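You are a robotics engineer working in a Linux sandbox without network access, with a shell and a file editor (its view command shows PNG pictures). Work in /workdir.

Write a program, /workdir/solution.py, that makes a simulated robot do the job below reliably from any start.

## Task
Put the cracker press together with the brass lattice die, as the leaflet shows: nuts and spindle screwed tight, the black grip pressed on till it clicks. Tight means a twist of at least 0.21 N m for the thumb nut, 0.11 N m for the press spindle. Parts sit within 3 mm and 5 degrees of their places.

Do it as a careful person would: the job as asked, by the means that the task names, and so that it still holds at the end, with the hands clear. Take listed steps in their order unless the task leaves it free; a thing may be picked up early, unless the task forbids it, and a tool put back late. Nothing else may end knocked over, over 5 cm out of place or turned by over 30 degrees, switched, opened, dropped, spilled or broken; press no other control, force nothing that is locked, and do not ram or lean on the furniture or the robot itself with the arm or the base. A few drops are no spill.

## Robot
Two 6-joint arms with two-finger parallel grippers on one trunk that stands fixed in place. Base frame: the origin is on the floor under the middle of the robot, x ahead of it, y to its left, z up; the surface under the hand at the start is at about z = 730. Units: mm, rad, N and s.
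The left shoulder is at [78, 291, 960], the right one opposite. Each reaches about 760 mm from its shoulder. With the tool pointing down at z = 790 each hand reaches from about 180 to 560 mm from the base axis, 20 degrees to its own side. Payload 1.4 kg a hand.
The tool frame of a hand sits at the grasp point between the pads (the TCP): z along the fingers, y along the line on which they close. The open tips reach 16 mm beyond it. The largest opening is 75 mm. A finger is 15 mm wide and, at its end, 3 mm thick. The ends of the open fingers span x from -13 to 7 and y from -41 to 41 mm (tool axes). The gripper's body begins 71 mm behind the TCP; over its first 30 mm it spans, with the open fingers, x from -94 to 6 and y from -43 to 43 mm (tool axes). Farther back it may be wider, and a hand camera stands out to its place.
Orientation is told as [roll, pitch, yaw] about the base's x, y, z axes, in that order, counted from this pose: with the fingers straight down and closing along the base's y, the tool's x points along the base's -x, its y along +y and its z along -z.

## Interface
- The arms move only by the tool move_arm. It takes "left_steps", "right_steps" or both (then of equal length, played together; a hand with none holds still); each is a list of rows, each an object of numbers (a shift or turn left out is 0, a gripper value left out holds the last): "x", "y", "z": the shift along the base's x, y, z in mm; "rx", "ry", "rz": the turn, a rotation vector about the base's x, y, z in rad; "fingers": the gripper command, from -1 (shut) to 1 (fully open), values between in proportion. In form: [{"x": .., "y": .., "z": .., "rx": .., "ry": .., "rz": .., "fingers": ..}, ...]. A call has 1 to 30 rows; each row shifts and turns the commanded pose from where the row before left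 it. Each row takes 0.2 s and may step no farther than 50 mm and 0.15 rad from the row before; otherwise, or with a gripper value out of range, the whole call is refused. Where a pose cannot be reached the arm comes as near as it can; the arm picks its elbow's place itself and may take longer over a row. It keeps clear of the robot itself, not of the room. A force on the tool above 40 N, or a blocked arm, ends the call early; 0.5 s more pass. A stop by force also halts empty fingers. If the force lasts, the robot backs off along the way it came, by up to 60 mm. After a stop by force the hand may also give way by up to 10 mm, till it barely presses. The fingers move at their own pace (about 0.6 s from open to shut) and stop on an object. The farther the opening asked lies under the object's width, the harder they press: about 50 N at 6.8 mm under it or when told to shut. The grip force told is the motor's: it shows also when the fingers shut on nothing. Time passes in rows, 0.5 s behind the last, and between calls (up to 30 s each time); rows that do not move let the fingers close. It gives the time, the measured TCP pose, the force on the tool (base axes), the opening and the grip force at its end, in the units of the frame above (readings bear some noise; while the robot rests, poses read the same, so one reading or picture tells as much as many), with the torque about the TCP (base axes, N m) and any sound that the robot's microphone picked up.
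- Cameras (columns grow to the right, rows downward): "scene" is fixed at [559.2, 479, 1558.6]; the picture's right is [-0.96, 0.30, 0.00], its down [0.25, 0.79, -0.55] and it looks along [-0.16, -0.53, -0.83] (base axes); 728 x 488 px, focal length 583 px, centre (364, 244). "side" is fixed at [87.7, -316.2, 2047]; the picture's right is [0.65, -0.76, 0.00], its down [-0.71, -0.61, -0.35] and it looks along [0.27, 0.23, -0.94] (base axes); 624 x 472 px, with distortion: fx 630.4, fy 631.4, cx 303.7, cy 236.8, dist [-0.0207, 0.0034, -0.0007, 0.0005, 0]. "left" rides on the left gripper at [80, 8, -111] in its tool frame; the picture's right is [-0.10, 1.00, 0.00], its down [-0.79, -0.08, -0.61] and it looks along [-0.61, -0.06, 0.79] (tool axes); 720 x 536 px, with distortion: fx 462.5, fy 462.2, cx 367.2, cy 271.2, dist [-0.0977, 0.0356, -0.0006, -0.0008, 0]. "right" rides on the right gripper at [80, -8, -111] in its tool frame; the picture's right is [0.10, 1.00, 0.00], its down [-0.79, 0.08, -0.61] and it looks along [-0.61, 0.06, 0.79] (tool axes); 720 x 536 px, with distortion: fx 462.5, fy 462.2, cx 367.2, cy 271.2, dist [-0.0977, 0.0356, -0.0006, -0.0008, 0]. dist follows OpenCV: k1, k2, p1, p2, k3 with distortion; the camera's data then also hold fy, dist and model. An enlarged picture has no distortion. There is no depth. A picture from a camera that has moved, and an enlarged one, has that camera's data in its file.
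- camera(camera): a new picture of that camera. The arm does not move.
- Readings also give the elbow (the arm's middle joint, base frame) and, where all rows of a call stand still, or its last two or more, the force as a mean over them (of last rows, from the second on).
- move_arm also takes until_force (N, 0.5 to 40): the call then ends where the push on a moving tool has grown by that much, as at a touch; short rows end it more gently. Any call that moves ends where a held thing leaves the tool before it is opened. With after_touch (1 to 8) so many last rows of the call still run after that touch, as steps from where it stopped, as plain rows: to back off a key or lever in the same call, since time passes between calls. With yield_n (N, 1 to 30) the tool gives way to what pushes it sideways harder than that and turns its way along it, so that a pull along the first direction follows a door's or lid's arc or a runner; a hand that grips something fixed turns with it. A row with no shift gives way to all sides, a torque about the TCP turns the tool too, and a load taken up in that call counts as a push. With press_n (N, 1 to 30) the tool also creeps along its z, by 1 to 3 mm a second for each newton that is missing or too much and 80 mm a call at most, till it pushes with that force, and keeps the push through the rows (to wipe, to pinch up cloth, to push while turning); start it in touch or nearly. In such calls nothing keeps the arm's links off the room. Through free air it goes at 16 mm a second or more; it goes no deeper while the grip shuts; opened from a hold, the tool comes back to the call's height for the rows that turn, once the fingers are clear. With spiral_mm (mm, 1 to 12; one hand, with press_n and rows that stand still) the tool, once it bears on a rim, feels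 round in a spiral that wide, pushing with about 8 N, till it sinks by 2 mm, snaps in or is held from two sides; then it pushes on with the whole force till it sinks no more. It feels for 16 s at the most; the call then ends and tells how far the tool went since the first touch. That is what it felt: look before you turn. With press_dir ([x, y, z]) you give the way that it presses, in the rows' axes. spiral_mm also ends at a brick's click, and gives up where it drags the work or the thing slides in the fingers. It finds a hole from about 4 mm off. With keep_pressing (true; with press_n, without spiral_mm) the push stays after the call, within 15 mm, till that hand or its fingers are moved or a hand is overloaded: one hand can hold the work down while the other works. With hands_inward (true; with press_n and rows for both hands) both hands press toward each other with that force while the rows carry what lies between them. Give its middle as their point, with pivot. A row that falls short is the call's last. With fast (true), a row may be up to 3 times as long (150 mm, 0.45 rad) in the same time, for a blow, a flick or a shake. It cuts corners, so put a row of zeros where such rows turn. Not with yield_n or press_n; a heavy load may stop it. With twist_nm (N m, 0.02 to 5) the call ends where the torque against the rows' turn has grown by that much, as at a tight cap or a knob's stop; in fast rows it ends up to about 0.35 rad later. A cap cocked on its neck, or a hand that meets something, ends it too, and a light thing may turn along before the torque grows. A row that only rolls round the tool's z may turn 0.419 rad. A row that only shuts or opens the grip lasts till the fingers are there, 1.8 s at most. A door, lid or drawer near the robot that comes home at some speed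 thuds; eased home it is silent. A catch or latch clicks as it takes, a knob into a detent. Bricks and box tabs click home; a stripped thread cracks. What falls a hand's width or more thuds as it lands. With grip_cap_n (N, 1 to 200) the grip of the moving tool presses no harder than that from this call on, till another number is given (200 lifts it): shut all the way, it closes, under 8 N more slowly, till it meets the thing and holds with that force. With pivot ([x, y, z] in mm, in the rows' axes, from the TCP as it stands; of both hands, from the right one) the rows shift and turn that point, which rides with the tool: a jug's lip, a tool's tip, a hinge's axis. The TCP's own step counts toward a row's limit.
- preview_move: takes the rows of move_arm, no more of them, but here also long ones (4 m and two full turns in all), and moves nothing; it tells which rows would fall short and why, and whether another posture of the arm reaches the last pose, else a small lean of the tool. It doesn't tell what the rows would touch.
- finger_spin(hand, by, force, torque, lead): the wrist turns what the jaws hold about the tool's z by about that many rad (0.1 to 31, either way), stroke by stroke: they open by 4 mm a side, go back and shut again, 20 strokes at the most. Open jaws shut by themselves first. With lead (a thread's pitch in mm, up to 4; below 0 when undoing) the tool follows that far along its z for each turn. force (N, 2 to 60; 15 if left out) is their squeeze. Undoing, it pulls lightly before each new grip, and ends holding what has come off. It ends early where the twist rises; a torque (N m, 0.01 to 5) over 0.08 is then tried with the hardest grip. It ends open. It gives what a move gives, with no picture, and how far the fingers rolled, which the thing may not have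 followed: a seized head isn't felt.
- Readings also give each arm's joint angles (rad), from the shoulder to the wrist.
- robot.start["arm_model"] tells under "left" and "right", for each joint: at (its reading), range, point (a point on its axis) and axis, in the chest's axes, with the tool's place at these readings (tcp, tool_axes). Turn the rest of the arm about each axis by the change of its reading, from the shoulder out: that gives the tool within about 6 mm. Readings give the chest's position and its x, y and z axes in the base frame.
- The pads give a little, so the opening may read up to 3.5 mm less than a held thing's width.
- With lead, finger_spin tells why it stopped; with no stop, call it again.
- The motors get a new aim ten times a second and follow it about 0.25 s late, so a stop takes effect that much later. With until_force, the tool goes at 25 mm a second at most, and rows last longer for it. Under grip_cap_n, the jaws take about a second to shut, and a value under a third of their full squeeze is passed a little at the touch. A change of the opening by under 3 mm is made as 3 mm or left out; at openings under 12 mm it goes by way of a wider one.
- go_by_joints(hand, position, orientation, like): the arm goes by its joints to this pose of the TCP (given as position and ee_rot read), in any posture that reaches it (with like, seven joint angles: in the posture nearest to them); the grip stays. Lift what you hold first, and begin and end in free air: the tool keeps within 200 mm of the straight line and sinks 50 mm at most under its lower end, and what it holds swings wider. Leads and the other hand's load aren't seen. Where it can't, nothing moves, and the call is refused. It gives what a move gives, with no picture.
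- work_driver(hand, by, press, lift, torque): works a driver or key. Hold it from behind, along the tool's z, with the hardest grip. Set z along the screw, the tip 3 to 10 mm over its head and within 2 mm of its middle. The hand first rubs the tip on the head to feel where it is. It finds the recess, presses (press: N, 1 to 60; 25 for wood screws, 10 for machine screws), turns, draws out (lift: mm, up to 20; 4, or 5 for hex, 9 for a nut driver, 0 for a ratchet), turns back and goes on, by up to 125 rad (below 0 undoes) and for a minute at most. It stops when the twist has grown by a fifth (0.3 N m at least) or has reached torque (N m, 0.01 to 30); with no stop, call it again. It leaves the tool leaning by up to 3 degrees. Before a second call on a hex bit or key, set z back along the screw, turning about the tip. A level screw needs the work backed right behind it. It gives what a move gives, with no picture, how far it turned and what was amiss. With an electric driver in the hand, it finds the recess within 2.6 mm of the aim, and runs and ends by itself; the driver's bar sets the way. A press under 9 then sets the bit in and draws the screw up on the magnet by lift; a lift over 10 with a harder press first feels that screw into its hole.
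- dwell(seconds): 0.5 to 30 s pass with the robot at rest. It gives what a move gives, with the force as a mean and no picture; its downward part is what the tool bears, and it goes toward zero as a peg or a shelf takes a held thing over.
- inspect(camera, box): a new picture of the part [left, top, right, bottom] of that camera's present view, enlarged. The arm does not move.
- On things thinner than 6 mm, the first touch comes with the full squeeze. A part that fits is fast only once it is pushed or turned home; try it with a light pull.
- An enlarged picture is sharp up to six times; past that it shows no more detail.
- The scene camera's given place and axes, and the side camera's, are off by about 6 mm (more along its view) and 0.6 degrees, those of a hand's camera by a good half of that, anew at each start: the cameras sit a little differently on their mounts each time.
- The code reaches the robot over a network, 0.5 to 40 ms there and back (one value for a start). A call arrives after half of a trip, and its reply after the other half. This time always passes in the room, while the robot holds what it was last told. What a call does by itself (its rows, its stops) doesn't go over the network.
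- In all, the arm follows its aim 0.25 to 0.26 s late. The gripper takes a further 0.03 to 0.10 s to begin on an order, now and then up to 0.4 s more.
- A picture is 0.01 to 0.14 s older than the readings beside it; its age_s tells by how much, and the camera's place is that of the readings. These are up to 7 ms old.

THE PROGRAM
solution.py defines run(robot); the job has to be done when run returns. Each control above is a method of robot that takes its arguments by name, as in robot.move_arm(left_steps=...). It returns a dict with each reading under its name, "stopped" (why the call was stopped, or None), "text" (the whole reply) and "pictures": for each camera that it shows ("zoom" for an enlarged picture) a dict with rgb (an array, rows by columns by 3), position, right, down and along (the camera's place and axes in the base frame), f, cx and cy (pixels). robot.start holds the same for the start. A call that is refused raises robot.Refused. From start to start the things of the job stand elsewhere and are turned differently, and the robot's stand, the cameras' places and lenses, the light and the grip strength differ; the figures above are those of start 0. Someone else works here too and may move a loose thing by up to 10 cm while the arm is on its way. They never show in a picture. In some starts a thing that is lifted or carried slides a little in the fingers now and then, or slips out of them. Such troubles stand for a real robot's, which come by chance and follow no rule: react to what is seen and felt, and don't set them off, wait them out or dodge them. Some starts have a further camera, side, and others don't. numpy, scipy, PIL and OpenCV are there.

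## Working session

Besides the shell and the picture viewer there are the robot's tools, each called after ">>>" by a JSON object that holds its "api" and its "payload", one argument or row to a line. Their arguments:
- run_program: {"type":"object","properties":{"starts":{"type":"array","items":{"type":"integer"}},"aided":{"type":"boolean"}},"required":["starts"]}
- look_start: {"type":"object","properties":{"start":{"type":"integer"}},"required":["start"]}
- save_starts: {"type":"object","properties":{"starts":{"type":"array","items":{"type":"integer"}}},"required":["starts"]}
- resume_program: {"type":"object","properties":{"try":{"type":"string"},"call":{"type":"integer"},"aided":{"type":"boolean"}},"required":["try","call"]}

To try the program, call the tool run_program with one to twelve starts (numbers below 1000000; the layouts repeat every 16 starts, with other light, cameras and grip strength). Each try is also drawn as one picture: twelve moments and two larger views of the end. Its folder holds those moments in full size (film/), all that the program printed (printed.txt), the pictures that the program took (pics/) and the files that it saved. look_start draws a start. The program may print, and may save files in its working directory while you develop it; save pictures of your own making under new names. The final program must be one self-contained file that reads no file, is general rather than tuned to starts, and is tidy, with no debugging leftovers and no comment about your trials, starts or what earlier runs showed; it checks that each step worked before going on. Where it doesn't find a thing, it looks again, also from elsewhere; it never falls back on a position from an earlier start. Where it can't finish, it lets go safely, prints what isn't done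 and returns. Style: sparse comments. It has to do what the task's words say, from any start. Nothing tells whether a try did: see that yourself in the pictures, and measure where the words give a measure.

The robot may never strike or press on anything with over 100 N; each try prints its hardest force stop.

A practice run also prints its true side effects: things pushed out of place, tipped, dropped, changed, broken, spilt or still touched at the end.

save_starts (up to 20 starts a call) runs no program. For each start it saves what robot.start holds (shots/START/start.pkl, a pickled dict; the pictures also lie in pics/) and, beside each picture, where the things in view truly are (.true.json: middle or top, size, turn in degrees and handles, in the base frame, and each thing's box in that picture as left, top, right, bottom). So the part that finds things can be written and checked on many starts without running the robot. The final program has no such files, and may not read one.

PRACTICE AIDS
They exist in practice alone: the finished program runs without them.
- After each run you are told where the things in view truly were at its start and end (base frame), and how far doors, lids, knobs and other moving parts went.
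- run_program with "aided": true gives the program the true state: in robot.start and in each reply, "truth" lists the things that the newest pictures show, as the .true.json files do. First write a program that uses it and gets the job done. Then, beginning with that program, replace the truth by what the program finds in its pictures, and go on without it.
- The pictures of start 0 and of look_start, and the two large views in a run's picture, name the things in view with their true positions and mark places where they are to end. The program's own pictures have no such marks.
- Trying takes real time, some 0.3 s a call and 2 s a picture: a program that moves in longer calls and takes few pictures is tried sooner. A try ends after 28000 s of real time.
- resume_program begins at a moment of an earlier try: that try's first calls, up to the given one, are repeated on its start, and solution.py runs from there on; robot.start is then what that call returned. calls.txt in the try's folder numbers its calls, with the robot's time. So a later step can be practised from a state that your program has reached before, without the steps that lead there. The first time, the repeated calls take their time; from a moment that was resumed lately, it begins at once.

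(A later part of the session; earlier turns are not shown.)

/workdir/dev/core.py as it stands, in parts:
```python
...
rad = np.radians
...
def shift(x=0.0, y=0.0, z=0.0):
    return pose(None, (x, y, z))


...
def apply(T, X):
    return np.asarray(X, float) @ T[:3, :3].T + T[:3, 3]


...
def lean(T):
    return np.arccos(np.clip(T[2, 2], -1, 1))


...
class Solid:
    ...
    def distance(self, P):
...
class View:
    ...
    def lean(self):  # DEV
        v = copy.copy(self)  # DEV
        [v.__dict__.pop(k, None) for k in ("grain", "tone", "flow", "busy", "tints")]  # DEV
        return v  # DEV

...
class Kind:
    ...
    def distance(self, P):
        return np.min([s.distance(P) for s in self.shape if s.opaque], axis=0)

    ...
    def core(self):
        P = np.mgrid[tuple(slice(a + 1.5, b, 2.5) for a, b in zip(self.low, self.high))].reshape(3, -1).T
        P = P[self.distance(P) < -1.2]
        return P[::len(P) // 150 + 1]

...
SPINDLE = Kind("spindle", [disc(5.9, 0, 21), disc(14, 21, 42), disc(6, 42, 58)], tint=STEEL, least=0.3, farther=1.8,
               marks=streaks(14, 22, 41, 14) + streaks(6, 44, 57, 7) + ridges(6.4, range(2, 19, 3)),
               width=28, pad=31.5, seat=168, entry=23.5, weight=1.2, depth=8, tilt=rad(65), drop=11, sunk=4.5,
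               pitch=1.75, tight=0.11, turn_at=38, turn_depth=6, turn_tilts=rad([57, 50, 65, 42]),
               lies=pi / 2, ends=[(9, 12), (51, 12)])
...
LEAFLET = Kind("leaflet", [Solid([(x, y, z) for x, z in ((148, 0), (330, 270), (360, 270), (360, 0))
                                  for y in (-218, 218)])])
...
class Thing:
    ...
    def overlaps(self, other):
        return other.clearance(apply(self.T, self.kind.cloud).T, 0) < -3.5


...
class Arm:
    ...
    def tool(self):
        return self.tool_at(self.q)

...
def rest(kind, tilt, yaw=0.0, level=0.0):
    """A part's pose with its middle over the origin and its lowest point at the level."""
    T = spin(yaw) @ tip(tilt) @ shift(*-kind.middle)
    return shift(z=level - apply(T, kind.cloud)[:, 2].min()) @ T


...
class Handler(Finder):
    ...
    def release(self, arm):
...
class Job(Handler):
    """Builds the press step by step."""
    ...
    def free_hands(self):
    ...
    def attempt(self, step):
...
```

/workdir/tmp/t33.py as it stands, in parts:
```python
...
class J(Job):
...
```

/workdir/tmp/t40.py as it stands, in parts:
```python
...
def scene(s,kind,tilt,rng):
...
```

```bash
cd /workdir; cat src/d_cell.py; cat src/b_parts.py; cat tmp/t33.py
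```

```text
# ---------------------------------------------------------------- the work place

TABLE, BOARD = 730.0, 742.0
BOARD_EDGES = np.array([[-190, -305], [360, 305]])
HAND = Kind("hand", hand_shape(75) + [slab(90, 35, -260, -95, x=-10)])
LIMB = Kind("limb", [disc(40, -40, 40)])
TRUNK = Thing(Kind("trunk", [disc(140, 740, 1140)]), np.eye(4))
CAMERA = np.array([80.0, 0.0, -110.0])
PARK = np.array([-0.45, -0.1, 1.75, 1.2, pi / 2, 0.0])


class Cell:
    """The robot, what stands around it, and ways between."""

    def __init__(self, robot):
        self.robot, self.now = robot, dict(robot.start)
        self.arms = [Arm(self, side) for side in ("left", "right")]
        self.stand, self.centre = None, np.zeros(3)
        self.fixed, self.loose, self.heard, self.shunned = [], [], [], []

    @property
    def things(self):
        return self.fixed + self.loose

    def call(self, name, **arguments):
        try:
            reply = getattr(self.robot, name)(**arguments)
        except self.robot.Refused as refusal:
            raise Trouble(f"the robot refused: {refusal}") from refusal
        self.now.update(reply)
        self.heard += [str(reply["heard"])] if reply.get("heard") else []
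        return reply

    def other(self, arm):
        return self.arms[arm is self.arms[0]]

    def around(self, T, *skip):
        """What may hide a thing at T."""
        return [(t.kind.shape, t.T) for t in self.things
                if t not in skip and t.kind is not LEAFLET and norm(t.T[:2, 3] - T[:2, 3]) < 220]

    @staticmethod
    def body(arm):
        return [Thing(HAND, arm.tool)] + [Thing(LIMB, shift(*p)) for p in arm.chain.links(arm.q)[::2]]

    def room(self, arm, tool, gap, load=None, skip=(), enough=25.0, alone=False):
        """The least distance between the arm, with its load, and anything else."""
        q = arm.chain.ik(tool)
        P = np.vstack([hand_cloud(round(gap)), arm.chain.motor(q), *([apply(load.T, load.kind.cloud)] if load else [])])
        grace = np.maximum(0, 12 + 0.25 * np.minimum(P[:, 2], 0))
        P, links = tool[:3, :3] @ P.T + tool[:3, 3:], arm.chain.links(q).T
        least = min(enough, (P[2] + grace).min() - BOARD)
        low = P[:2, P[2] < BOARD].T - self.centre[:2]
        least = np.max([BOARD_EDGES[0] - low, low - BOARD_EDGES[1]], axis=(0, 2), initial=-1e3).min(initial=least)
        for t in [TRUNK, *self.things, *([] if alone else self.body(self.other(arm)))]:
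            if t not in skip:
                margin = 35 * (t.kind in (HAND, LIMB))
                least = min(least, t.clearance(P, max(least, 0) + margin) - margin)
                if t.kind.height > 100 or margin:
                    least = min(least, t.clearance(links, max(least, 0) + margin + 42) - margin - 42)
        return least

    def travel(self, arm, goal):
        """Go to the joint angles by the shortest clear way that is found."""
        def room(q):
            return self.room(arm, arm.tool_at(q), arm.gap, arm.load, enough=40)

        def raised(q):
            T, out = arm.tool_at(q), [q]
            outward = np.r_[T[:2, 3] - arm.chain.base[:2], 0]
            outward /= norm(outward)
            behind = np.cross(UP, T[:3, 1])
            behind *= np.sign(behind @ outward) / (norm(behind) + 1e-9)
            steps = [up * UP - back * behind for up, back in ((40, 0), (90, 0), (150, 0), (220, 0), (290, 0), (25, 80),
                                                              (70, 60), (70, 130), (220, 120))]
            aside = np.sign(T[1, 3] - self.stand[1, 3]) if self.stand is not None else 0
            for step in steps + [(0, 50 * aside, 20), (0, 70 * aside, 80)]:
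                for lift in (0, 0.25, 0.5, 0.8):
                    via = arm.joints_for(nudge(T, np.r_[step, lift * np.cross(outward, UP)]))
                    if slack(via) > 0:
                        out.append(via)
                        break
            return out

        ends = [(arm.tool_at(q)[:3, 3], 0.6 * room(q)) for q in (arm.goal, goal)]
        if ends[1][1] <= 0:
            raise NoWay(f"no room for the {arm.side} hand")

        def length(a, b):
            return norm((a - b) * (450, 450, 350, 240, 170, 90))

        def tightest(a, b):
            """The least room on a leg, or 0 where that is too little."""
            t, least, total = 0.0, 40.0, length(a, b) + 1e-6
            while t < 1:
                q = a + t * (b - a)
                here, away = room(q), [norm(arm.tool_at(q)[:3, 3] - p) for p, _ in ends]
                needed = min(18, *(max(r, 0.5) + 0.08 * max(d - 40, 0) for d, (_, r) in zip(away, ends)))
                if here < needed and not (ends[0][1] < 0.5 and away[0] < 8):
                    return 0
                t, least = t + max(0.6 * here, 3) / total, min(least, max(here, 1))
            return least

        first, last = raised(arm.goal), raised(goal)
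        nodes = first + last + [PARK * (0, 1, 1, 1, 1, 1), PARK]
        n, end = len(first), len(first) + len(last)
        ways = [[0, i, *via, j, n] for i in range(n) for j in range(n, end) for via in ([], [end], [end + 1])]
        ways = [list(dict.fromkeys(w)) for w in ways]
        ways.sort(key=lambda w: sum(length(nodes[i], nodes[j]) + 25 for i, j in zip(w, w[1:])))
        known = {}
        for way in ways:
            legs = list(zip(way, way[1:]))
            if all(known.get(leg, 1) for leg in legs):
                for i, j in legs:
                    known[i, j] = known.get((i, j)) or tightest(nodes[i], nodes[j])
                    if not known[i, j]:
                        break
                else:
                    arm.free_level = 0
                    arm.glide([(nodes[j], np.clip(2.2 * known[i, j], 14, 45)) for i, j in legs])
                    arm.free_level = arm.tool[2, 3]
                    return
        raise NoWay(f"no clear way for the {arm.side} arm")

    def approach(self, arm, tool, gap):
        """Go to a pose and have the empty fingers so far open there."""
        self.park(self.other(arm))
        arm.resync()
        early = self.room(arm, arm.tool, gap) > 8
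        if early:
            arm.fingers(gap)
        self.travel(arm, arm.joints_near(tool))
        if not early:
            arm.fingers(gap)

    def sight(self, thing, eye):
        """The share of a thing that no other hides from the eye."""
        X = apply(thing.T, thing.kind.core)
        covered = np.zeros(len(X), bool)
        for shape, T in self.around(thing.T, thing):
            covered |= hidden(shape, T, X, eye, -1)
        return 1 - covered.mean()

    def face(self, arm, target, heading, tilt, distance, thing=None):
        """Turn the hand's camera on the target, from as near the wanted side as there is room and sight for."""
        places, swings, tilts = [], rad([0, 15, -15, 30, -30, 50, -50, 75, -75]), rad([0, 10, -10, 20, -20, 35])
        for dh, dt, back in itertools.product(swings, tilts, (0, 30, -30, 70)):
            tool = facing(target, heading + dh, tilt + dt, distance + back)
            if slack(arm.joints_for(tool)) > 0.02 and apply(tool, hand_cloud(75)[::4])[:, 2].min() > BOARD + 94:
                covered = 1 - self.sight(thing, apply(tool, CAMERA)) if thing else 0
                close = 1 - min(self.fixed[0].clearance(apply(tool, CAMERA)[:, None], 100), 100) / 100
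                places.append((dh ** 2 + dt ** 2 + (back / 150) ** 2 + 4 * covered + 4 * close ** 2, tool))
        roomy = (tool for _, tool in sorted(places, key=lambda p: p[0]) if self.room(arm, tool, arm.gap, arm.load) > 20)
        for tool in itertools.islice(roomy, 0, 12, 3):
            with suppress(NoWay):
                return self.travel(arm, arm.joints_for(tool))
        raise NoWay(f"the {arm.side} hand finds no place to look from")

    def park(self, arm):
        if norm(arm.q - PARK) > 0.2:
            try:
                self.travel(arm, PARK)
            except NoWay:
                self.travel(self.other(arm), PARK)
                self.travel(arm, PARK)

    # ------------------------------------------------------------ choosing grasps

    @contextmanager
    def trying(self, tool):
        """A tool pose at which something goes wrong counts as awkward for the rest of the step."""
        self.shunned.append(tool)
        yield
        self.shunned.pop()

    def strain(self, arm, tool, rise, play):
        """How awkward it is to work between this pose and one higher by rise; inf when out of reach."""
        cost = sum(2 * np.exp(-(norm(T[:3, :3] - tool[:3, :3]) / 0.4) ** 2 - (norm(T[:3, 3] - tool[:3, 3]) / 30) ** 2)
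                   for T in self.shunned)
        for z in (-3, rise):
            T = arm.relaxed(shift(z=z) @ tool, play) if play else shift(z=z) @ tool
            q = arm.joints_for(T)
            if slack(q) < 0.02:
                return np.inf
            cost += (10 + 3000 * play) * T[2, 1] ** 2 + 0.1 / (slack(q) + 0.05) + 3 * max(0.75 - q[2], 0)
            cost += 0.25 * q[5] ** 2 + 0.5 * (q[4] - pi / 2) ** 2
        return cost

    def options(self, arm, tools, rise, play=0):
        rated = ((self.strain(arm, T, rise, play), T) for T in tools)
        return sorted((r for r in rated if r[0] < np.inf), key=lambda r: r[0])

    def easiest(self, arm, options, rise, gap, skip, bound=np.inf):
        """The best of some rated tool poses once the room around them is counted too."""
        best = bound, None
        for cost, tool in options:
            if cost >= best[0]:
                break
            worst = cost
            for z in np.linspace(0, rise, 4):
                room = self.room(arm, shift(z=z) @ tool, gap, skip=skip, enough=12, alone=True)
                worst = max(worst, cost + 12 / (room + 1) - 12 / 13 if room > 0 else np.inf)
                if worst >= best[0]:
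                    break
            else:
                best = worst, tool
        return best

    def plan(self, thing, seat):
        """The easiest way to take a thing and set it at the seat in one grasp: cost, arm, and both tool poses."""
        kind, ways, on_stand = thing.kind, [], seat[2, 3] > BOARD + 50
        seat, rise = (shift(z=kind.drop) @ seat, kind.entry + 20 - kind.drop) if on_stand else (seat, 35)
        for arm, (tilt, hold) in itertools.product(self.arms, grasps(kind)):
            take = self.options(arm, spun(kind, thing.T, hold), kind.hover)
            put = take and self.options(arm, spun(kind, seat, hold), rise, kind.play * on_stand)
            if put:
                ways.append((min(2 * (tilt - kind.tilt) ** 2, 3), arm, take, put))
        best = np.inf, None, None, None
        for base, arm, take, put in sorted(ways, key=lambda w: w[0] + w[2][0][0] + w[3][0][0]):
            a, first = self.easiest(arm, take, kind.hover, kind.width + 10, [thing], best[0] - base - put[0][0])
            if first is not None:
                b, last = self.easiest(arm, put, rise, kind.width + 3, [thing], best[0] - base - a)
                if last is not None:
                    best = base + a + b, arm, first, last
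        return best


@lru_cache(maxsize=None)
def grasps(kind):
    """By tilt from a part's axis: the tool poses, in its frame, at which the fingers meet it only where they grip."""
    fingers = hand_cloud(round(kind.width + 5))
    tilts = rad(np.arange(-160, 161, 5))
    ways = [(tilt, shift(z=kind.pad) @ pose(aim(0, tilt)) @ shift(z=-kind.depth)) for tilt in tilts]
    return [(tilt, hold) for tilt, hold in ways if kind.distance(apply(hold, fingers)).min() > 0]


def spun(kind, T, hold):
    """Tool poses all round a part at T with one hold on it, whose fingers close level and do not point up."""
    tools = T @ spins(kind.sides or 48) @ hold
    lowest = tools[:, 2, 3] + 80 * tools[:, 2, 0] - 111 * tools[:, 2, 2]
    return tools[(abs(tools[:, 2, 1]) < 0.28) & (tools[:, 2, 2] < 0.3) & (lowest > TABLE)]


@lru_cache(maxsize=None)
def spins(n):
    return np.array([spin(a) for a in np.arange(n) * 2 * pi / n])


def facing(target, heading, tilt, distance):
    """The tool pose whose camera has the target clear of the fingers."""
    R = aim(heading, tilt)
    return pose(R, target - R @ (CAMERA + distance * np.array([-0.37, 0, 0.93])))
# ---------------------------------------------------------------- the press

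PAD = np.array([0.0, 0.0, 13.0])
ROD = 60.0

STAND = [blank(slab(55, 85, 0, 14)), slab(37.9, 77.8, 60.5, 72, [(0, 0, 20.2)]),
         *[disc(12.5, 13, 62, y=y) for y in (ROD, -ROD)], *[disc(3.7, 72, 208.4, y=y) for y in (ROD, -ROD)]]
YOKED = STAND + [slab(15, 76, 177, 189, [(0, ROD, 4.75), (0, -ROD, 4.75), (0, 0, 6.8)])]


class Kind:
    """A part: its shape (upright, foot at z = 0), its looks, how it is gripped and where it belongs on the stand."""

    width = pad = seat = entry = weight = drop = sides = lies = pitch = tight = play = 0
    squeeze, depth, tilt, sunk, least, farther = 200, PAD[2], rad(25), 3, 0.52, 1.3
    marks = ends = leans = ()
    reversible = False

    def __init__(self, name, shape, **facts):
        self.name, self.shape, self.plain = name, shape, self
        self.__dict__.update(facts)
        self.cloud = np.vstack([s.skin(5) for s in shape if s.opaque])
        self.low, self.high = self.cloud.min(0), self.cloud.max(0)
        self.height, self.middle = self.high[2], (self.low + self.high) / 2
        self.size = max(self.high - self.low)
        self.hover = min(self.height - self.pad, 20) + 25

    def held_at(self, pad, width):
        """The same part, gripped elsewhere."""
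        other = object.__new__(Kind)
        vars(other).update(vars(self), pad=pad, width=width)
        return other

    def distance(self, P):
        return np.min([s.distance(P) for s in self.shape if s.opaque], axis=0)

    def apparent(self, T, eye):
        """Where the part seems to be from a hand's camera, as its rounded rims make it look small."""
        away = apply(T, self.middle) - eye
        return shift(*self.farther * away[:2] / norm(away)) @ T

    @cached_property
    def core(self):
        P = np.mgrid[tuple(slice(a + 1.5, b, 2.5) for a, b in zip(self.low, self.high))].reshape(3, -1).T
        P = P[self.distance(P) < -1.2]
        return P[::len(P) // 150 + 1]

    def __reduce__(self):  # DEV
        return next(k for k, v in globals().items() if v is self.plain)  # DEV


def die_shape():
    return [disc(19.5, 0, 8), disc(29, 8, 16), disc(22.4, 16, 32), disc(21.3, 32, 34.2)]


def lobes(r, z):
    points = ring_points(r, z, 36)
    points[:, :2] *= 1 + 0.04 * np.cos(np.arange(36) * pi / 3)[:, None]
    return wire([*points, points[0]])


def streaks(r, z0, z1, n):
    return [wire(ends) for ends in zip(ring_points(r, z0, n), ring_points(r, z1, n))]


def ridges(r, levels):
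    return [wire([*ring_points(r, z, 8), (r, 0, z)]) for z in levels]


# Tints: logarithms of brightness, red over green and green over blue, against the board's.
BRASS, STEEL, BLACK = (-0.45, 0.12, 0.62), (-0.15, -0.13, -0.26), (-0.92, -0.15, -0.3)

DIE = Kind("lattice die", die_shape(), tint=BRASS,
           width=44.6, pad=26, seat=64, entry=8, weight=3.3, leans=[1.97], ends=[(12, 58)])
STAR = Kind("star die", die_shape(), tint=STEEL)
RING = Kind("sealing ring", [disc(29, 0, 8, 23.2)], tint=(-0.45, 0.55, 0.3),
            width=58, pad=6.2, seat=80, entry=18, squeeze=4, reversible=True)
BARREL = Kind("barrel", [disc(27, 0, 80, 23)], tint=(-0.45, 0.02, 0.0),
              width=54, pad=60, seat=88, entry=10, weight=3.0, leans=[pi / 2], reversible=True)
PISTON = Kind("piston", [disc(22, 0, 26), disc(9, 26, 50)], tint=(0.05, -0.14, -0.25),
              width=18, pad=44, seat=98, entry=70, weight=0.7, drop=21, leans=[pi / 2, 2.06], ends=[(19, 44)])
COLLAR = Kind("collar", [disc(22.3, 0, 6, 12), disc(29, 6, 15, 12)], tint=BLACK, farther=3.4,
              width=58, pad=11.5, seat=162, entry=6, weight=0.8, leans=[pi / 2], ends=[(8.5, 58)])
YOKE = Kind("yoke", [slab(76, 15, 0, 12, [(ROD, 0, 4.75), (-ROD, 0, 4.75), (0, 0, 6.8)])], tint=(-0.9, 0.8, -0.24),
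            width=30, pad=6.5, seat=177, entry=32.5, weight=4.0, sides=2, play=0.13)
NUT = Kind("thumb nut", [disc(9, 0, 3, 4.2), disc(14.8, 3, 14, 4.2)], tint=BRASS, least=0.34, farther=2.2,
           width=29.4, pad=8.5, seat=189, entry=20.5, weight=0.7, drop=7.3, pitch=1.25, tight=0.21,
           turn_at=13.5, turn_depth=2, turn_tilts=rad([72, 80, 65]), leans=[pi / 2], ends=[(6, 29.4)])
SPINDLE = Kind("spindle", [disc(5.9, 0, 21), disc(14, 21, 42), disc(6, 42, 58)], tint=STEEL, least=0.3, farther=1.8,
               marks=streaks(14, 22, 41, 14) + streaks(6, 44, 57, 7) + ridges(6.4, range(2, 19, 3)),
               width=28, pad=31.5, seat=168, entry=23.5, weight=1.2, depth=8, tilt=rad(65), drop=11, sunk=4.5,
               pitch=1.75, tight=0.11, turn_at=38, turn_depth=6, turn_tilts=rad([57, 50, 65, 42]),
               lies=pi / 2, ends=[(9, 12), (51, 12)])
GRIP = Kind("grip", [disc(12.7, 0, 16), blank(prism(ring_points(26.5, 0, 12), 16.7, 26.4)),
                     blank(prism(ring_points(23, 0, 12), 26, 29.4)),
                     lobes(27.2, 16.7), lobes(27.2, 26.4), lobes(24.3, 29.5)],
            tint=BLACK, least=0.5, farther=1.8, width=54, pad=21.5, seat=212, entry=14, weight=0.5,
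            leans=[0.88, pi / 2], ends=[(7, 25.4)])
SOCKET = Kind("socket", [disc(14.2, 0, 22, 6.6)], tint=(-0.4, 0.08, 0.1))
FRAME = Kind("press stand", STAND)
LEAFLET = Kind("leaflet", [Solid([(x, y, z) for x, z in ((148, 0), (330, 270), (360, 270), (360, 0))
                                  for y in (-218, 218)])])
PARTS = [BARREL, RING, PISTON, COLLAR, DIE, STAR, GRIP, YOKE, SOCKET, NUT, NUT, SPINDLE]


class Thing:
    def __init__(self, kind, T, merit=1.0):
        self.kind, self.T, self.merit, self.examined = kind, T, merit, False

    @property
    def middle(self):
        return apply(self.T, self.kind.middle)

    @property
    def least(self):
        """The merit with which it counts as seen again."""
        return 0.8 * np.clip(self.merit, 0.3, self.kind.least)

    def clearance(self, P, enough):
        """The least distance to the points, which are given as rows x, y, z."""
        reach = abs(self.T[:3, :3]) @ (self.kind.high - self.kind.middle) + enough
        for i, mid in zip((2, 1, 0), self.middle[::-1]):
            P = P[:, abs(P[i] - mid) < reach[i]]
            if not P.size:
                return enough
        return self.kind.distance((P.T - self.T[:3, 3]) @ self.T[:3, :3]).min()

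    def overlaps(self, other):
        return other.clearance(apply(self.T, self.kind.cloud).T, 0) < -3.5
from t26 import *
import dbg,core
dbg.P=lambda *a:0
class Fake:
    def __init__(s,st):
        s.start=pickle.load(open(f'/workdir/shots/{st%16}/start.pkl','rb')); s.n=0; s.t=0; s.bad=0
    Refused=KeyError
    def screws(s,*a): return []
    def move_arm(s,**k):
        out={'stopped':None}
        for a in s.job.arms:
            rows=k.get(a.side+'_steps')
            if not rows: continue
            T=getattr(a,'sent',a.read)
            for r in rows:
                T=nudge(T,np.array([r.get(x,0) for x in 'x y z rx ry rz'.split()])); s.t+=.2
                if slack(a.chain.ik(T))<-0.005: s.bad+=1
                if 'fingers' in r: out[a.side+'_finger_gap']=max((r['fingers']+1)*37.5,s.width if r['fingers']<-.99 else 0)
            a.sent=T; T=a.chain.fk(a.goal); out[a.side+'_torque']=[0,0,np.random.uniform(0,.44)]; out[a.side+'_position']=T[:3,3]; out[a.side+'_joint angles']=np.insert(a.goal,2,0); out[a.side+'_ee_rot']=Rotation.from_matrix(T[:3,:3]@DOWN).as_euler('xyz'); s.t+=.5
        return out
class J(Job):
    def snap(s,*a): pass
    def stash(s,*a): pass
    def mark(s,*a): pass
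    def grasp(s,arm,t,tool): s.robot.width=t.kind.width; super().grasp(arm,t,tool)
    def shunt(s,*a): print('[shunt',end='] '); return super().shunt(*a)
    def call(s,n,**k):
        r=super().call(n,**k); s.heard.append('snap'); return r
    def face(s,arm,target,heading,tilt,distance,thing=None):
        super().face(arm,target,heading,tilt,distance,thing); T=arm.tool
        if 0: print('[watch',np.degrees([atan2(T[1,2],T[0,2]),acos(-T[2,2])]).round(),round(norm(apply(T,CAMERA)-target)),end='] ')
        if thing and s.sight(thing,apply(T,CAMERA))<.9: print('[sight',thing.kind.name,round(s.sight(thing,apply(T,CAMERA)),2),end='] ')
    def tour(s,arm,stops):
        v=super().tour(arm,stops)
        if len(v)<len(stops): print('[views',len(v),len(stops),end='] ')
        return v
_st=Wrench.grip
def grip(w,*a):
    w.job.robot.width=w.kind.width; return _st(w,*a)
Wrench.grip=grip
Fake.truth={}
_sw=Wrench.sweep
def sweep(w):
    r=_sw(w)
    if r[2]<1.8 or abs(acos(-r[1][2,2])-w.kind.turn_tilts[0])>.01: print('[sweep',w.kind.name[-3:],r[0].side,round(r[2],1),round(np.degrees(acos(-r[1][2,2]))),end='] ')
    return r
Wrench.sweep=sweep
def gbj(s,hand,**k):
    a=s.job.arms[hand=='right']; a.sent=a.read; return {'stopped':None}
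Fake.go_by_joints=gbj
REAL=bool(os.environ.get('REAL'))
_loc,_pin=core.locate,Survey.pin
def loc(v,sh,T,cov,*a,**k):
    if REAL: _loc(v,sh,T,cov,*a,**k)
    return T,1,cov
def pin(s,k,poses,r):
    if REAL: _pin(s,k,poses,r)
    return Thing(k,poses[0],1)
core.locate=loc; Survey.pin=pin
if not REAL:
    Survey.__init__=lambda *a:None; Arm.learn=lambda *a:1; Arm.doubt=lambda *a:0; Job.missed=lambda *a:False
def camera(s,camera):
    a=s.job.arms[camera=='right']; p=dict(s.start['pictures'][camera]); T=a.read@s.on[camera]
    p.update(position=T[:3,3],right=T[:3,0],down=T[:3,1],along=T[:3,2]); s.t+=.1; return {'pictures':{camera:p}}
Fake.camera=camera
def mk(s,seed=0):
    rng=np.random.default_rng(s+100*seed); (x0,y0),L,_=truth(s); f=Fake(s); j=J(f); f.job=j; f.on={a.side:inv(a.read)@View(f.start['pictures'][a.side]).T for a in j.arms}
    e=np.r_[rng.normal(0,6,2),0]; st=shift(*e)@shift(x0,y0,742); j.stand=st; j.centre=st[:3,3]; j.fixed=[Thing(FRAME,st),Thing(LEAFLET,st)]
    for a in j.arms: a.x[OFFSET]=rng.normal(0,1,6)*ERROR_SIZE[OFFSET]; a.x[BASE]=e
    j.loose=[Thing(KN[t['name']],shift(*e)@truepose({'yaw':0,'tilt':0,**t})) for t in L if t['name'] in KN]+[Thing(SOCKET,st@shift(82,-151))]
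    if s>=16:
        st,fixed,j.loose,_=pickle.load(open(sorted(glob.glob(f'/workdir/runs/0*_start{s}/s00*_survey.pkl'))[0],'rb'))
        j.stand=st; j.centre=st[:3,3]; j.fixed=fixed
        for a in j.arms: a.x[BASE]=st[:3,3]-(x0,y0,742)
    return j
if __name__=='__main__':
  for s in map(int,sys.argv[1:]):
    j=mk(s); t0=time.time(); print(s,end=' ')
    for name,step in list(j.steps())[1:]:
        try: step()
        except Trouble as e: print('FAIL',name,e,end=' '); break
        if j.robot.bad: print('[bad',name,j.robot.bad,end='] '); j.robot.bad=0
    else:
        try: [j.park(a) for a in j.arms]
        except Trouble as e: print('FAIL park',e)
    print(len(j.loose),'cpu',round(time.time()-t0),'sim',round(j.robot.t),flush=True)
```

```bash
cd /workdir; cat src/e_find.py; cat tmp/t49.py; cat runs/059_start129/printed.txt; cat runs/059_start144/printed.txt
```

```text
# ---------------------------------------------------------------- finding things

NEAR = [(-130, 90), (-100, 260), (60, 250), (100, 90)]
FAR = [(-130, 0), (-100, 380), (80, 380), (110, 0)]


def seek_stand(view, doubt):
    """Where the stand seems to be, going by its red body and then by its edges: pose and score."""
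    red = cv2.GaussianBlur(view.red().astype(np.float32), (0, 0), 2)
    red[[0, -1]] = red[:, [0, -1]] = 0
    body = np.vstack([s.skin(30) for s in STAND[:4]]) * (0.92, 0.95, 1)
    places = np.array([(x, y, BOARD) for x in range(300, 720, 12) for y in range(-330, 340, 12)])
    guesses = []
    for yaw in np.arange(-pi / 2, pi / 2, pi / 12):
        share = sample(red, view.pixel(places[:, None] + apply(spin(yaw), body))).mean(1)
        guesses.append((share.max(), shift(*places[share.argmax()]) @ spin(yaw)))
    guesses.sort(key=lambda g: -g[0])
    found = [locate(view, STAND, T, doubt + spread(8, 8, 0, 0, 0, 0.08))[:2] for _, T in guesses[:3]]
    return max(found, key=lambda f: f[1])


def stood(view, T):
    """The upright pose on the board that a pose seen with some error stands for."""
    x, y, _ = view.on_level(view.pixel(apply(T, 60 * UP)), BOARD + 60)[0]
    return shift(x, y, BOARD) @ spin(wrap(atan2(T[1, 0], T[0, 0]), pi))


def square(half, step=2.5):
    g = np.arange(-half, half, step)
    return np.stack(np.meshgrid(g, g, [0], indexing="ij"), -1).reshape(-1, 3)


def rest(kind, tilt, yaw=0.0, level=0.0):
    """A part's pose with its middle over the origin and its lowest point at the level."""
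    T = spin(yaw) @ tip(tilt) @ shift(*-kind.middle)
    return shift(z=level - apply(T, kind.cloud)[:, 2].min()) @ T


def lying(kind, tilt, level=0.0):
    """A part's poses at one tilt, turned every way that makes a difference."""
    if kind is YOKE:
        return [rest(kind, 0, a, level) for a in np.arange(18) * pi / 18 if tilt == 0]
    n = 1 if tilt in (0, pi) else 16 if kind.lies else 10
    return [rest(kind, tilt, a, level) for a in np.arange(n) * 2 * pi / n]


@lru_cache(maxsize=None)
def rests(kind, odd=False):
    """How a part usually lies, or else how it may when it has fallen over or off the board."""
    if not odd:
        return lying(kind, kind.lies)
    tilts = sorted({0, pi / 2, 0 if kind.reversible else pi, *kind.leans})
    places = [(t, z) for t in tilts for z in (0, TABLE - BOARD) if (t, z) != (kind.lies, 0)]
    return [T for t, z in places + [(0.6, TABLE - BOARD)] * (kind is NUT) for T in lying(kind, t, z)]


def refutations(thing, refuted):
    return sum(t.kind is thing.kind and norm(t.middle - thing.middle) < 25 for t in refuted)


def likeness(kind, tints):
    miss = np.clip(tints, (-1.05, -9, -9), (9, 0.9, 0.7)) - np.array(kind.tint)
    return np.exp(-0.5 * ((miss / (0.45, 0.22, 0.24)) ** 2).sum(-1))


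class Survey:
    """Finds parts by how their edges and colours agree over several views."""

    def __init__(self, views, centre, known):
        self.views, self.centre, self.known = views, centre, list(known)
        for v in views:
            v.flow = packed(np.dstack([2 * cv2.GaussianBlur(v.grain, (0, 0), 2), np.ones((v.h, v.w), np.float32)]))
            v.flow[v.covered() > 0] = v.flow[[0, -1]] = v.flow[:, [0, -1]] = 0
            v.busy = packed(cv2.GaussianBlur(norm(v.grain, axis=2), (0, 0), 2))
            del v.grain
            for thing in known:
                self.mask(v, thing)
            r, g, b = cv2.split(np.log(cv2.GaussianBlur(v.rgb, (0, 0), 1).astype(np.float32) + 6))
            tints = np.dstack([g, r - g, g - b])
            board = (v.flow[..., 2] > 0) & (v.paint([slab(160, 290, -1, 0, x=-20)], shift(*centre)) > 0)
            v.tints = packed(tints - np.median(tints[board if board.sum() > 3000 else v.covered() == 0][::7], axis=0))

    @staticmethod
    def mask(view, thing):
        T = shift(32 * (thing.kind is LEAFLET)) @ thing.T  # what lies at the leaflet's foot shows in front of it
        view.flow[cv2.dilate(view.paint(thing.kind.shape, T), np.ones((7, 7))) > 0] = 0

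    def share(self, view, thing):
        """How much of a thing the view has in sight."""
        X = apply(thing.T, thing.kind.core)
        return sample(view.flow, view.pixel(X))[:, 2].mean() * (norm(X[0] - view.eye) < 560)

    def best_views(self, thing, n):
        def merit(v):
            return self.share(v, thing) ** 2 * v.f[0] / norm(v.eye - thing.middle)
        return sorted((v for v in self.views if self.share(v, thing) > 0.5), key=merit)[:-n - 1:-1]

    def votes(self, views, kind, T, offsets):
        """How well a part's edges agree with the views, for each shift from a pose."""
        total, mid = np.zeros((len(offsets), 2)), apply(T, kind.middle)
        for v in views:
            X, uv, normal = bare_edges(v, [*kind.shape, *kind.marks], T, 7)
            X, uv, normal = (a[np.linspace(0, len(X) - 1, 64).astype(int)] for a in (X, uv, normal))
            J = pixel_jacobian(v, np.vstack([X, mid]), mid)
            U = (offsets @ (J[:-1] - J[-1])[..., :3].reshape(-1, 3).T).reshape(len(offsets), -1, 2)
            U += uv - v.pixel(mid) + v.pixel(mid + offsets)[:, None]
            weights = np.zeros((len(X), 3, 2), np.float32)
            weights[:, :2, 0], weights[:, 2, 1] = doubled(normal), 1
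            total += sample(v.flow, U).reshape(len(offsets), -1) @ weights.reshape(-1, 2) / len(X)
        return total[:, 0] / (total[:, 1] + 0.1 * len(views) + 0.05)

    def chart(self, kind, odd, tile):
        """Where in a square a part may lie: by its edges if it can lie only one way, else by its colour."""
        T, offsets = shift(*tile) @ rests(kind)[0], square(60)
        X = apply(T, kind.middle) + offsets - 4 * odd * UP
        views = [v for v in self.views
                 if norm(X.mean(0) - v.eye) < 540 and sample(v.flow, v.pixel(X[::37]))[:, 2].mean() > 0.08]
        possible = LEAFLET.distance(X - self.centre) > min(kind.high - kind.middle) + 2
        possible &= odd | (self.beyond(X) < 5)
        if not odd and len(rests(kind)) == 1:
            return (possible * self.votes(views, kind, T, offsets)).reshape(48, 48)
        total, weight = np.zeros(len(X)), 0.5
        for v in views:
            uv = v.pixel(X)
            free = sample(v.flow, uv)[:, 2]
            total, weight = total + free * sample(v.busy, uv) * likeness(kind, sample(v.tints, uv)), weight + free
        return (possible * total / weight).reshape(48, 48)

    def places(self, kind, odd):
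        xs, ys = (-140, -20, 100), range(-300 - 120 * odd, 301, 120)
        chart = np.block([[self.chart(kind, odd, self.centre + (x, y, 0)) for y in ys] for x in xs])
        if odd or len(rests(kind)) > 1:
            chart = cv2.GaussianBlur(chart, (0, 0), kind.size / 11)
        peaks = np.argwhere((chart == cv2.dilate(chart, np.ones((13, 13)))) & (chart > 0.4 * chart.max()))
        peaks = sorted(peaks, key=lambda p: -chart[tuple(p)])[:6]
        return [self.centre + (xs[0] - 60 + 2.5 * i, ys[0] - 60 + 2.5 * j, 0) for i, j in peaks]

    def beyond(self, X):
        """How far points are outside the board's edges."""
        place = (X - self.centre)[..., :2]
        return np.maximum(BOARD_EDGES[0] - place, place - BOARD_EDGES[1]).max(-1)

    def borne(self, kind, T, reach):
        """False for a pose at the table's level where the board is, or at the board's where it is not."""
        beyond = self.beyond(apply(T, kind.middle))
        return beyond > -reach - 12 if apply(T, kind.cloud)[:, 2].min() < BOARD - 6 else beyond < reach + 5

    def pin(self, kind, poses, reach):
        """The likeliest of some poses, each within reach of where it is given, as a thing with its merit."""
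        views, offsets, found = self.best_views(Thing(kind, poses[0]), 5), square(reach), []
        poses = [T for T in poses if self.borne(kind, T, reach)] or poses
        if not views:
            return Thing(kind, poses[0], 0)
        for T in poses:
            votes = self.votes(views, kind, T, offsets)
            found.append((votes.max(), shift(*offsets[votes.argmax()]) @ T))
        found.sort(key=lambda f: -f[0])
        polished = (self.polish(views, kind, T) for vote, T in found[:3] if vote >= found[0][0] - 0.2)
        thing = max(polished, key=lambda t: t.merit)
        if kind is SPINDLE and threaded_end(views, thing.T) > 0:
            thing = self.polish(views, kind, thing.T @ shift(z=63) @ tip(pi))
        tints = [np.median(sample(v.tints, v.pixel(apply(thing.T, kind.core))), axis=0) for v in views]
        thing.merit *= likeness(kind, np.median(tints, axis=0)) ** 0.5
        return thing

    def polish(self, views, kind, T):
        """Climb to the best agreement by small turns about the part's middle."""
        upright, mid = abs(float(T[2, 2])), shift(*kind.middle)
        askew = 0.1 < upright < 0.99
        axes = [UP] * (upright < 0.99) + [np.cross(UP, T[:3, 2])] * askew + [T[:3, 2]] * (kind in (YOKE, GRIP))
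        offsets, vote = np.vstack([square(2.1, 1) + z * UP for z in ((-1.5, 0, 1.5) if askew else (0,))]), 0
        for step in (0.3, 0.15, 0.08, 0.04, 0.02):
            for w in [0 * UP] + [s * step * axis for axis in axes for s in (1, -1)]:
                trial = nudge(T @ mid, np.r_[0, 0, 0, w]) @ inv(mid)
                votes = self.votes(views, kind, trial, offsets)
                if votes.max() > vote:
                    vote, T = votes.max(), shift(*offsets[votes.argmax()]) @ trial
        others = [(t.kind.shape, t.T) for t in self.known if norm(t.middle - T[:3, 3]) < 220]
        doubt = spread(1.5, 1.5, 1, 0.02, 0.02, 0.03)
        outline_found = np.median([fit([v], kind.shape, T, doubt, (3, 2, 1.5, 1), others)[1] for v in views[:3]])
        return Thing(kind, T, np.sqrt(vote * outline_found))

    def search(self, kind, refuted, lenient):
        """The likeliest place of a part that two views agree on; places that a close look has refuted come last."""
        best, rank = None, 0
        for odd in (False, True):
            poses = rests(kind) + rests(kind, True) * odd
            for place in self.places(kind, odd):
                thing = self.pin(kind, [shift(*place) @ T for T in poses], 6 if len(poses) == 1 else 0.45 * kind.size)
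                thing.merit *= 0.85 if odd else 1
                trust = thing.merit * 0.6 ** refutations(thing, refuted)
                likely = thing.merit > kind.least or lenient and trust > 0.27
                if (likely and trust > rank and len(self.best_views(thing, 2)) == 2
                        and not any(thing.overlaps(t) for t in self.known)):
                    best, rank = thing, trust
            if rank > 1.35 * kind.least:
                break
        if best:
            self.note(best)
        return best

    def note(self, thing):
        self.known.append(thing)
        for v in self.views:
            self.mask(v, thing)


def bossed(views, T):
    """How much speaks for a thumb nut's boss being on the side where the pose has it."""
    total = 0
    for v in views:
        at = locate(v, NUT.shape, T, spread(1.5, 1.5, 1.5, 0.05, 0.05, 0.05), (), 2)[0]
        _, uv, normal = visible_edges(v, NUT.shape[:1], at, [(NUT.shape[1:], at)], 2)
        if len(uv) > 1:
            off, clear = nearest_edges(v, uv, normal, 1)
            total += (clear * (abs(off) < 1.2) - 0.45).sum()
    return total


def threaded_end(views, T):
    """Below 0 if the spindle's lower end is the one that shows stripes across it."""
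    stripes = []
    for z0 in (6.5, 44.5):
        steps = []
        for v in views:
            x, y, _ = apply(inv(T), v.eye)
            X = apply(T, [[(5.8 * cos(a), 5.8 * sin(a), z) for z in z0 + np.arange(0, 11.5, 0.5)]
                          for a in atan2(y, x) + np.linspace(-0.7, 0.7, 5)])
            shown = ~hidden(SPINDLE.shape[1:2], T, X.reshape(-1, 3), v.eye, -1.5).reshape(X.shape[:2])
            shown &= sample(v.flow, v.pixel(X))[..., 2] > 0.5
            tone = sample(v.tone, v.pixel(X)).mean(2)
            steps += list(abs(2 * tone[:, 3:-3] - tone[:, :-6] - tone[:, 6:])[shown[:, :-6] & shown[:, 6:]])
        stripes.append(np.median(steps) if len(steps) > 20 else 4.0)
    return np.log((stripes[1] + 0.5) / (stripes[0] + 0.5))


class Finder(Cell):
    """Keeps track of the stand and the loose parts."""

    stale, refuted = False, ()

    @property
    def missing(self):
        return list((Counter(PARTS) - Counter(t.kind.plain for t in self.things)).elements())

    def find_stand(self):
        def pictures():
            fixed = [c for c in ("scene", "side") if c in self.robot.start["pictures"]]
            if self.stand is None:
                yield from (View(self.robot.start["pictures"][c]) for c in fixed)
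            for arm in self.arms:
                self.park(arm)
            yield from (View(self.call("camera", camera=c)["pictures"][c]) for c in fixed)
            for arm in self.arms:
                self.travel(arm, PARK * (-1, 1, 1, 1, 1, 1))
                yield arm.look()
                self.park(arm)

        for view in pictures():
            T, score = seek_stand(view, spread(4, 4, 8, 0.01, 0.01, 0.01))
            P("stand", round(score, 2), stood(view, T)[:3, 3])  # DEV
            if score > (0.5 if self.fixed[2:] else 0.6):
                return stood(view, T)
        raise Trouble("the stand is nowhere to be seen")

    def sighted(self, arm):
        stops = [(apply(self.stand, 110 * UP), swing, 35, 300) for swing in (0, 35, -35)]
        return any(view.anchored > 0.52 for stop in stops for view in self.tour(arm, [stop]))

    def expect_stand(self, arm):
        if not self.sighted(arm):
            raise Trouble("the stand is not where it was")

    def check_stand(self):
        """Take new bearings if a hand does not see the stand where it should."""
        if not all(map(self.sighted, self.arms)):
            was, self.stand = self.stand, self.find_stand()
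            for thing in self.fixed:
                if thing.kind is not LEAFLET:
                    thing.T = self.stand @ inv(was) @ thing.T
            for arm in self.arms:
                arm.forget()
                self.calibrate(arm)

    def on_stand(self):
        return self.around(self.stand, *[t for t in self.fixed if t.kind in (FRAME, YOKE)])

    def anchor(self, arm, view, *others):
        """Correct the arm's errors by how the view shows the stand."""
        yoked = any(t.kind is YOKE for t in self.fixed)
        return arm.anchor(view, YOKED if yoked else STAND, self.stand, self.on_stand() + list(others))

    def peer(self, arm, target, swing, tilt, distance, thing=None):
        """Look at a point, from a side that is swung so far from the arm's own."""
        x, y, _ = target - arm.chain.base
        self.face(arm, target, atan2(y, x) + rad(swing), rad(tilt), distance, thing)
        view = arm.look()
        view.anchored = self.anchor(arm, view)
        view.__dict__.pop("grain", None)
        return view

    def tour(self, arm, stops):
        views = []
        self.park(self.other(arm))
        for stop in stops:
            with suppress(NoWay):
                views.append(self.peer(arm, *stop))
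        return views

    def calibrate(self, arm):
        for _ in range(3):
            views = self.tour(arm, [(apply(self.stand, 90 * UP), *way) for way in
                                    ((0, 20, 330), (35, 35, 300), (-35, 35, 300), (0, 50, 270), (0, 10, 270))])
            P("calibrate", arm.side, np.round([v.anchored for v in views], 2), np.degrees(arm.x[OFFSET]), arm.x[BASE])  # DEV
            good = [v for v in views if v.anchored > (0.52 if self.fixed[2:] else 0.6)]
            if len(good) >= 3:
                return good
            arm.forget()
        raise Trouble(f"the {arm.side} hand cannot make out the stand")

    def survey(self, views=()):
        """Find all parts that are still loose, looking from more places while one is missing."""
        views, before = list(views), [Thing(t.kind.plain, t.T, t.merit) for t in self.loose if t.merit]
        for swing, spots in ((0, NEAR), (35, NEAR + FAR), (-35, NEAR + FAR)):
            for arm in self.arms:
                views += self.tour(arm, [(self.centre + (x, -arm.chain.s * y, 10), swing, 5, 310) for x, y in spots])
            survey = Survey(views, self.centre, self.fixed)
            self.loose = [t for t in before if self.still_there(survey, t)]
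            for thing in self.loose:
                survey.note(thing)
            self.loose += filter(None, [survey.search(kind, self.refuted, swing < 0) for kind in self.missing])
            P("survey", [(t.kind.name[-6:], round(float(t.merit), 2), *self.where(t)) for t in self.loose])  # DEV
            self.stash("survey", (self.stand, self.fixed, self.loose, [v.lean() for v in views]))  # DEV
            if not self.missing:
                break
        self.stale = False

    @staticmethod
    def still_there(survey, thing):
        if not survey.best_views(thing, 1):
            return True
        seen = survey.pin(thing.kind, [thing.T], 5)
        thing.T = seen.T
        return seen.merit > thing.least

    def find(self, kind):
        if self.stale:
            self.survey()
        things = [t for t in self.loose if t.kind is kind]
        if not things:
            raise Trouble(f"the {kind.name} is nowhere to be seen")
        return things

    def examine(self, arm, thing):
        """Look at a loose part from close by, mend its pose and see that its neighbours are still there."""
        kind, tricky = thing.kind, thing.kind in (NUT, SPINDLE) or float(thing.T[2, 2]) < 0.99
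        poses = [thing.T] + [shift(*thing.middle[:2], BOARD) @ T for T in rests(kind) + rests(kind, True)] * tricky
        views = []
        for ways in ([(0, 5)], [(35, 15), (-35, 15), (0, -5)])[tricky:]:
            views += self.tour(arm, [(thing.middle, swing, tilt, 250 + kind.height / 2, thing) for swing, tilt in ways])
            survey = Survey(views, self.centre, [t for t in self.things if t is not thing and t.kind is not LEAFLET])
            seen = survey.pin(kind, poses, 8)
            if seen.merit > thing.least:
                break
        flipped = seen.T @ shift(z=2 * kind.pad) @ tip(pi)
        if kind is NUT and bossed(views, flipped) > bossed(views, seen.T):
            seen = survey.pin(kind, [T for T in [flipped, *poses] if T[:3, 2] @ flipped[:3, 2] > 0.8], 8)
        gone = [t for t in self.loose
                if t is not thing and not refutations(t, self.refuted) and any(self.missed(v, t) for v in views)]
        P("examine", kind.name, round(seen.merit, 2), self.where(seen), "gone", [t.kind.name for t in gone])  # DEV
        self.stash("examine", (self.stand, self.fixed, [seen] + self.loose, [v.lean() for v in views]))  # DEV
        if seen.merit > thing.least:
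            thing.T = seen.T
        elif survey.best_views(thing, 1) and refutations(thing, self.refuted) < 2:
            gone.append(thing)
        if gone:
            self.lose(*gone)
        thing.examined = True

    def lose(self, *things):
        self.refuted += things
        for thing in things:
            thing.merit = 0
        raise Trouble(f"the {things[-1].kind.name} is not where it was")

    def missed(self, view, thing):
        """Whether a thing should show plainly in a view and does not."""
        shape, others = thing.kind.shape, self.around(thing.T, thing)
        if norm(view.eye - thing.middle) > 420:
            return False
        if len(visible_edges(view, shape, thing.T, others)[0]) < 0.85 * len(bare_edges(view, shape, thing.T, 4)[0]):
            return False
        return locate(view, shape, thing.T, spread(2.5, 2.5, 1, 0.03, 0.03, 0.08), others, 2)[1] < 0.2

    def stash(self, name, data):  # DEV
        import dbg  # DEV
        dbg.stash(f"s{self.robot.n:04d}_{name}", *data)  # DEV

    def where(self, thing):  # DEV
        return [int(x) for x in np.round(thing.middle - self.centre)] + [int(np.degrees(lean(thing.T)))]  # DEV
from rp import *
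ims=[]
for f,sls in (('sv129_1440',(slice(15,23),slice(15,39),slice(15,99))),('sv144_385',(slice(36,44),slice(0,36)))):
    st,fixed,_,V=unstash(f'/workdir/tmp/{f}.pkl'); c=st[:3,3]
    for sl in sls:
        S=Survey([retone(v) for v in V[sl]],c,fixed)
        for k in (STAR,GRIP,SOCKET)+((YOKE,NUT,NUT) if '144' in f else ()): S.search(k,(),False)
        print(f,sl,len(S.known)-len(fixed),'places',[np.round(x-c)[:2].astype(int).tolist() for x in S.places(SPINDLE,False)])
        chart=np.block([[S.chart(SPINDLE,False,c+(x,y,0)) for y in range(-300,301,120)] for x in (-140,-20,100)]); chart=cv2.GaussianBlur(chart,(0,0),58/11)
        ims.append(np.dstack([np.clip(chart*255/chart.max(),0,255).astype(np.uint8)]*3))
        t=S.search(SPINDLE,(),False); print('   ',t and (round(float(t.merit),2),np.round(t.middle-c),np.round(t.T[:3,2],2)))
mont(ims,3,500,'/workdir/tmp/a.png',['']*9)
The thumb nut is tight at 0.37 N m.
The thumb nut is tight at 0.38 N m.
Setback: the spindle is not where it was.
Setback: stopped in row 18 (right hand): the held thing left the tool; the commanded pose is now the measured one.
Setback: the spindle is nowhere to be seen.
Setback: the spindle is nowhere to be seen.
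Setback: the spindle is nowhere to be seen.
Setback: the spindle is nowhere to be seen.
Setback: the spindle is nowhere to be seen.
Setback: the spindle is nowhere to be seen.
Stopped, as the spindle is nowhere to be seen. Not done: start the spindle; screw the spindle tight; put the grip on; press the grip home
Setback: stopped in row 7 (right hand): the held thing left the tool; the commanded pose is now the measured one.
Setback: the spindle is nowhere to be seen.
Setback: the spindle is nowhere to be seen.
Setback: the spindle is nowhere to be seen.
Setback: the spindle is nowhere to be seen.
Setback: the spindle is nowhere to be seen.
Setback: the spindle is nowhere to be seen.
The thumb nut is tight at 0.31 N m.
The thumb nut is tight at 0.38 N m.
Setback: stopped in row 6 (right hand): the held thing left the tool; the commanded pose is now the measured one.
The spindle is tight at 0.29 N m.
```

```bash
cd /workdir/tmp; cat > t50.py <<'EOF'
from t40 import *
J.face=Job.face; J.tour=Job.tour
J.missing=[]; J.examine=lambda s,a,t:setattr(t,'examined',True)
def take(s,arm,t,tool): s.ns+=f'{np.degrees(lean(t.T)):.0f}{"e"*(t.kind is not t.kind.plain)}@{np.degrees(acos(-tool[2,2])):.0f}/{np.degrees(tool[2,1]):.0f}>'; Job.take(s,arm,t,tool)
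def rel(s,arm): tool=arm.tool; s.ns+=f'{np.degrees(atan2(tool[2,0],-tool[2,2])):.0f},'; return Job.release(s,arm)
J.take=take; J.release=rel; J.shunt=Job.shunt
def rec(s): s.free_hands(); s.ns+='R,'; s.loose=[Thing(t.kind.plain,t.T) for t in s.loose]
J.recover=rec; core.print=lambda *a:0
for s in map(int,sys.argv[1].split(',')):
  for y in map(float,sys.argv[2].split(',')):
    out=[]; t0=time.time()
    for yaw in map(float,sys.argv[3].split(',')):
        j,th=scene(s,SPINDLE,pi/2,np.random.default_rng(1)); j.ns=''
        for x in np.arange(150,100,-.5):
            T=shift(*j.centre+(x,y,0))@rest(SPINDLE,pi/2,rad(yaw))
            if LEAFLET.distance(apply(T,SPINDLE.cloud)-j.centre).min()>0: break
        th.T=T; j.loose=[t for t in j.loose if t is th or not t.overlaps(th)]
        try: j.attempt(partial(j.place,SPINDLE,0)); out.append(f'{x}:{j.ns}')
        except Trouble as e: out.append(f'{x}:X{j.ns}'+('' if 'no way to bring' in str(e) else f'({str(e)[:25]})'))
    print(s,np.round(j.centre[:2]),y,' | '.join(out),'cpu',round(time.time()-t0),flush=True)
EOF
(timeout 500 python3 t50.py 33 -80,-150,80 90,103,120,150,270,283 & timeout 500 python3 t50.py 32 -80,-150,80 90,103,120,150,270,283; wait); ls ../runs/059_start129/film | head -20
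```

```text
32 [488. -68.] -80.0 140.5:XR,R,R,R,R,R,R, | 139.0:90e@18/-15>-10,90@5/-0>-85, | 136.5:90e@18/-15>-10,90@5/-0>-85, | 127.0:XR,R,R,R,R,R,R, | 140.5:XR,R,R,R,R,R,R, | 138.0:90e@25/15>-20,90@5/-0>-85, cpu 435
00_0s.png
01_51s.png
02_118s.png
03_258s.png
04_403s.png
05_629s.png
06_866s.png
07_1067s.png
08_1318s.png
09_1806s.png
10_2223s.png
11_2725s.png
```

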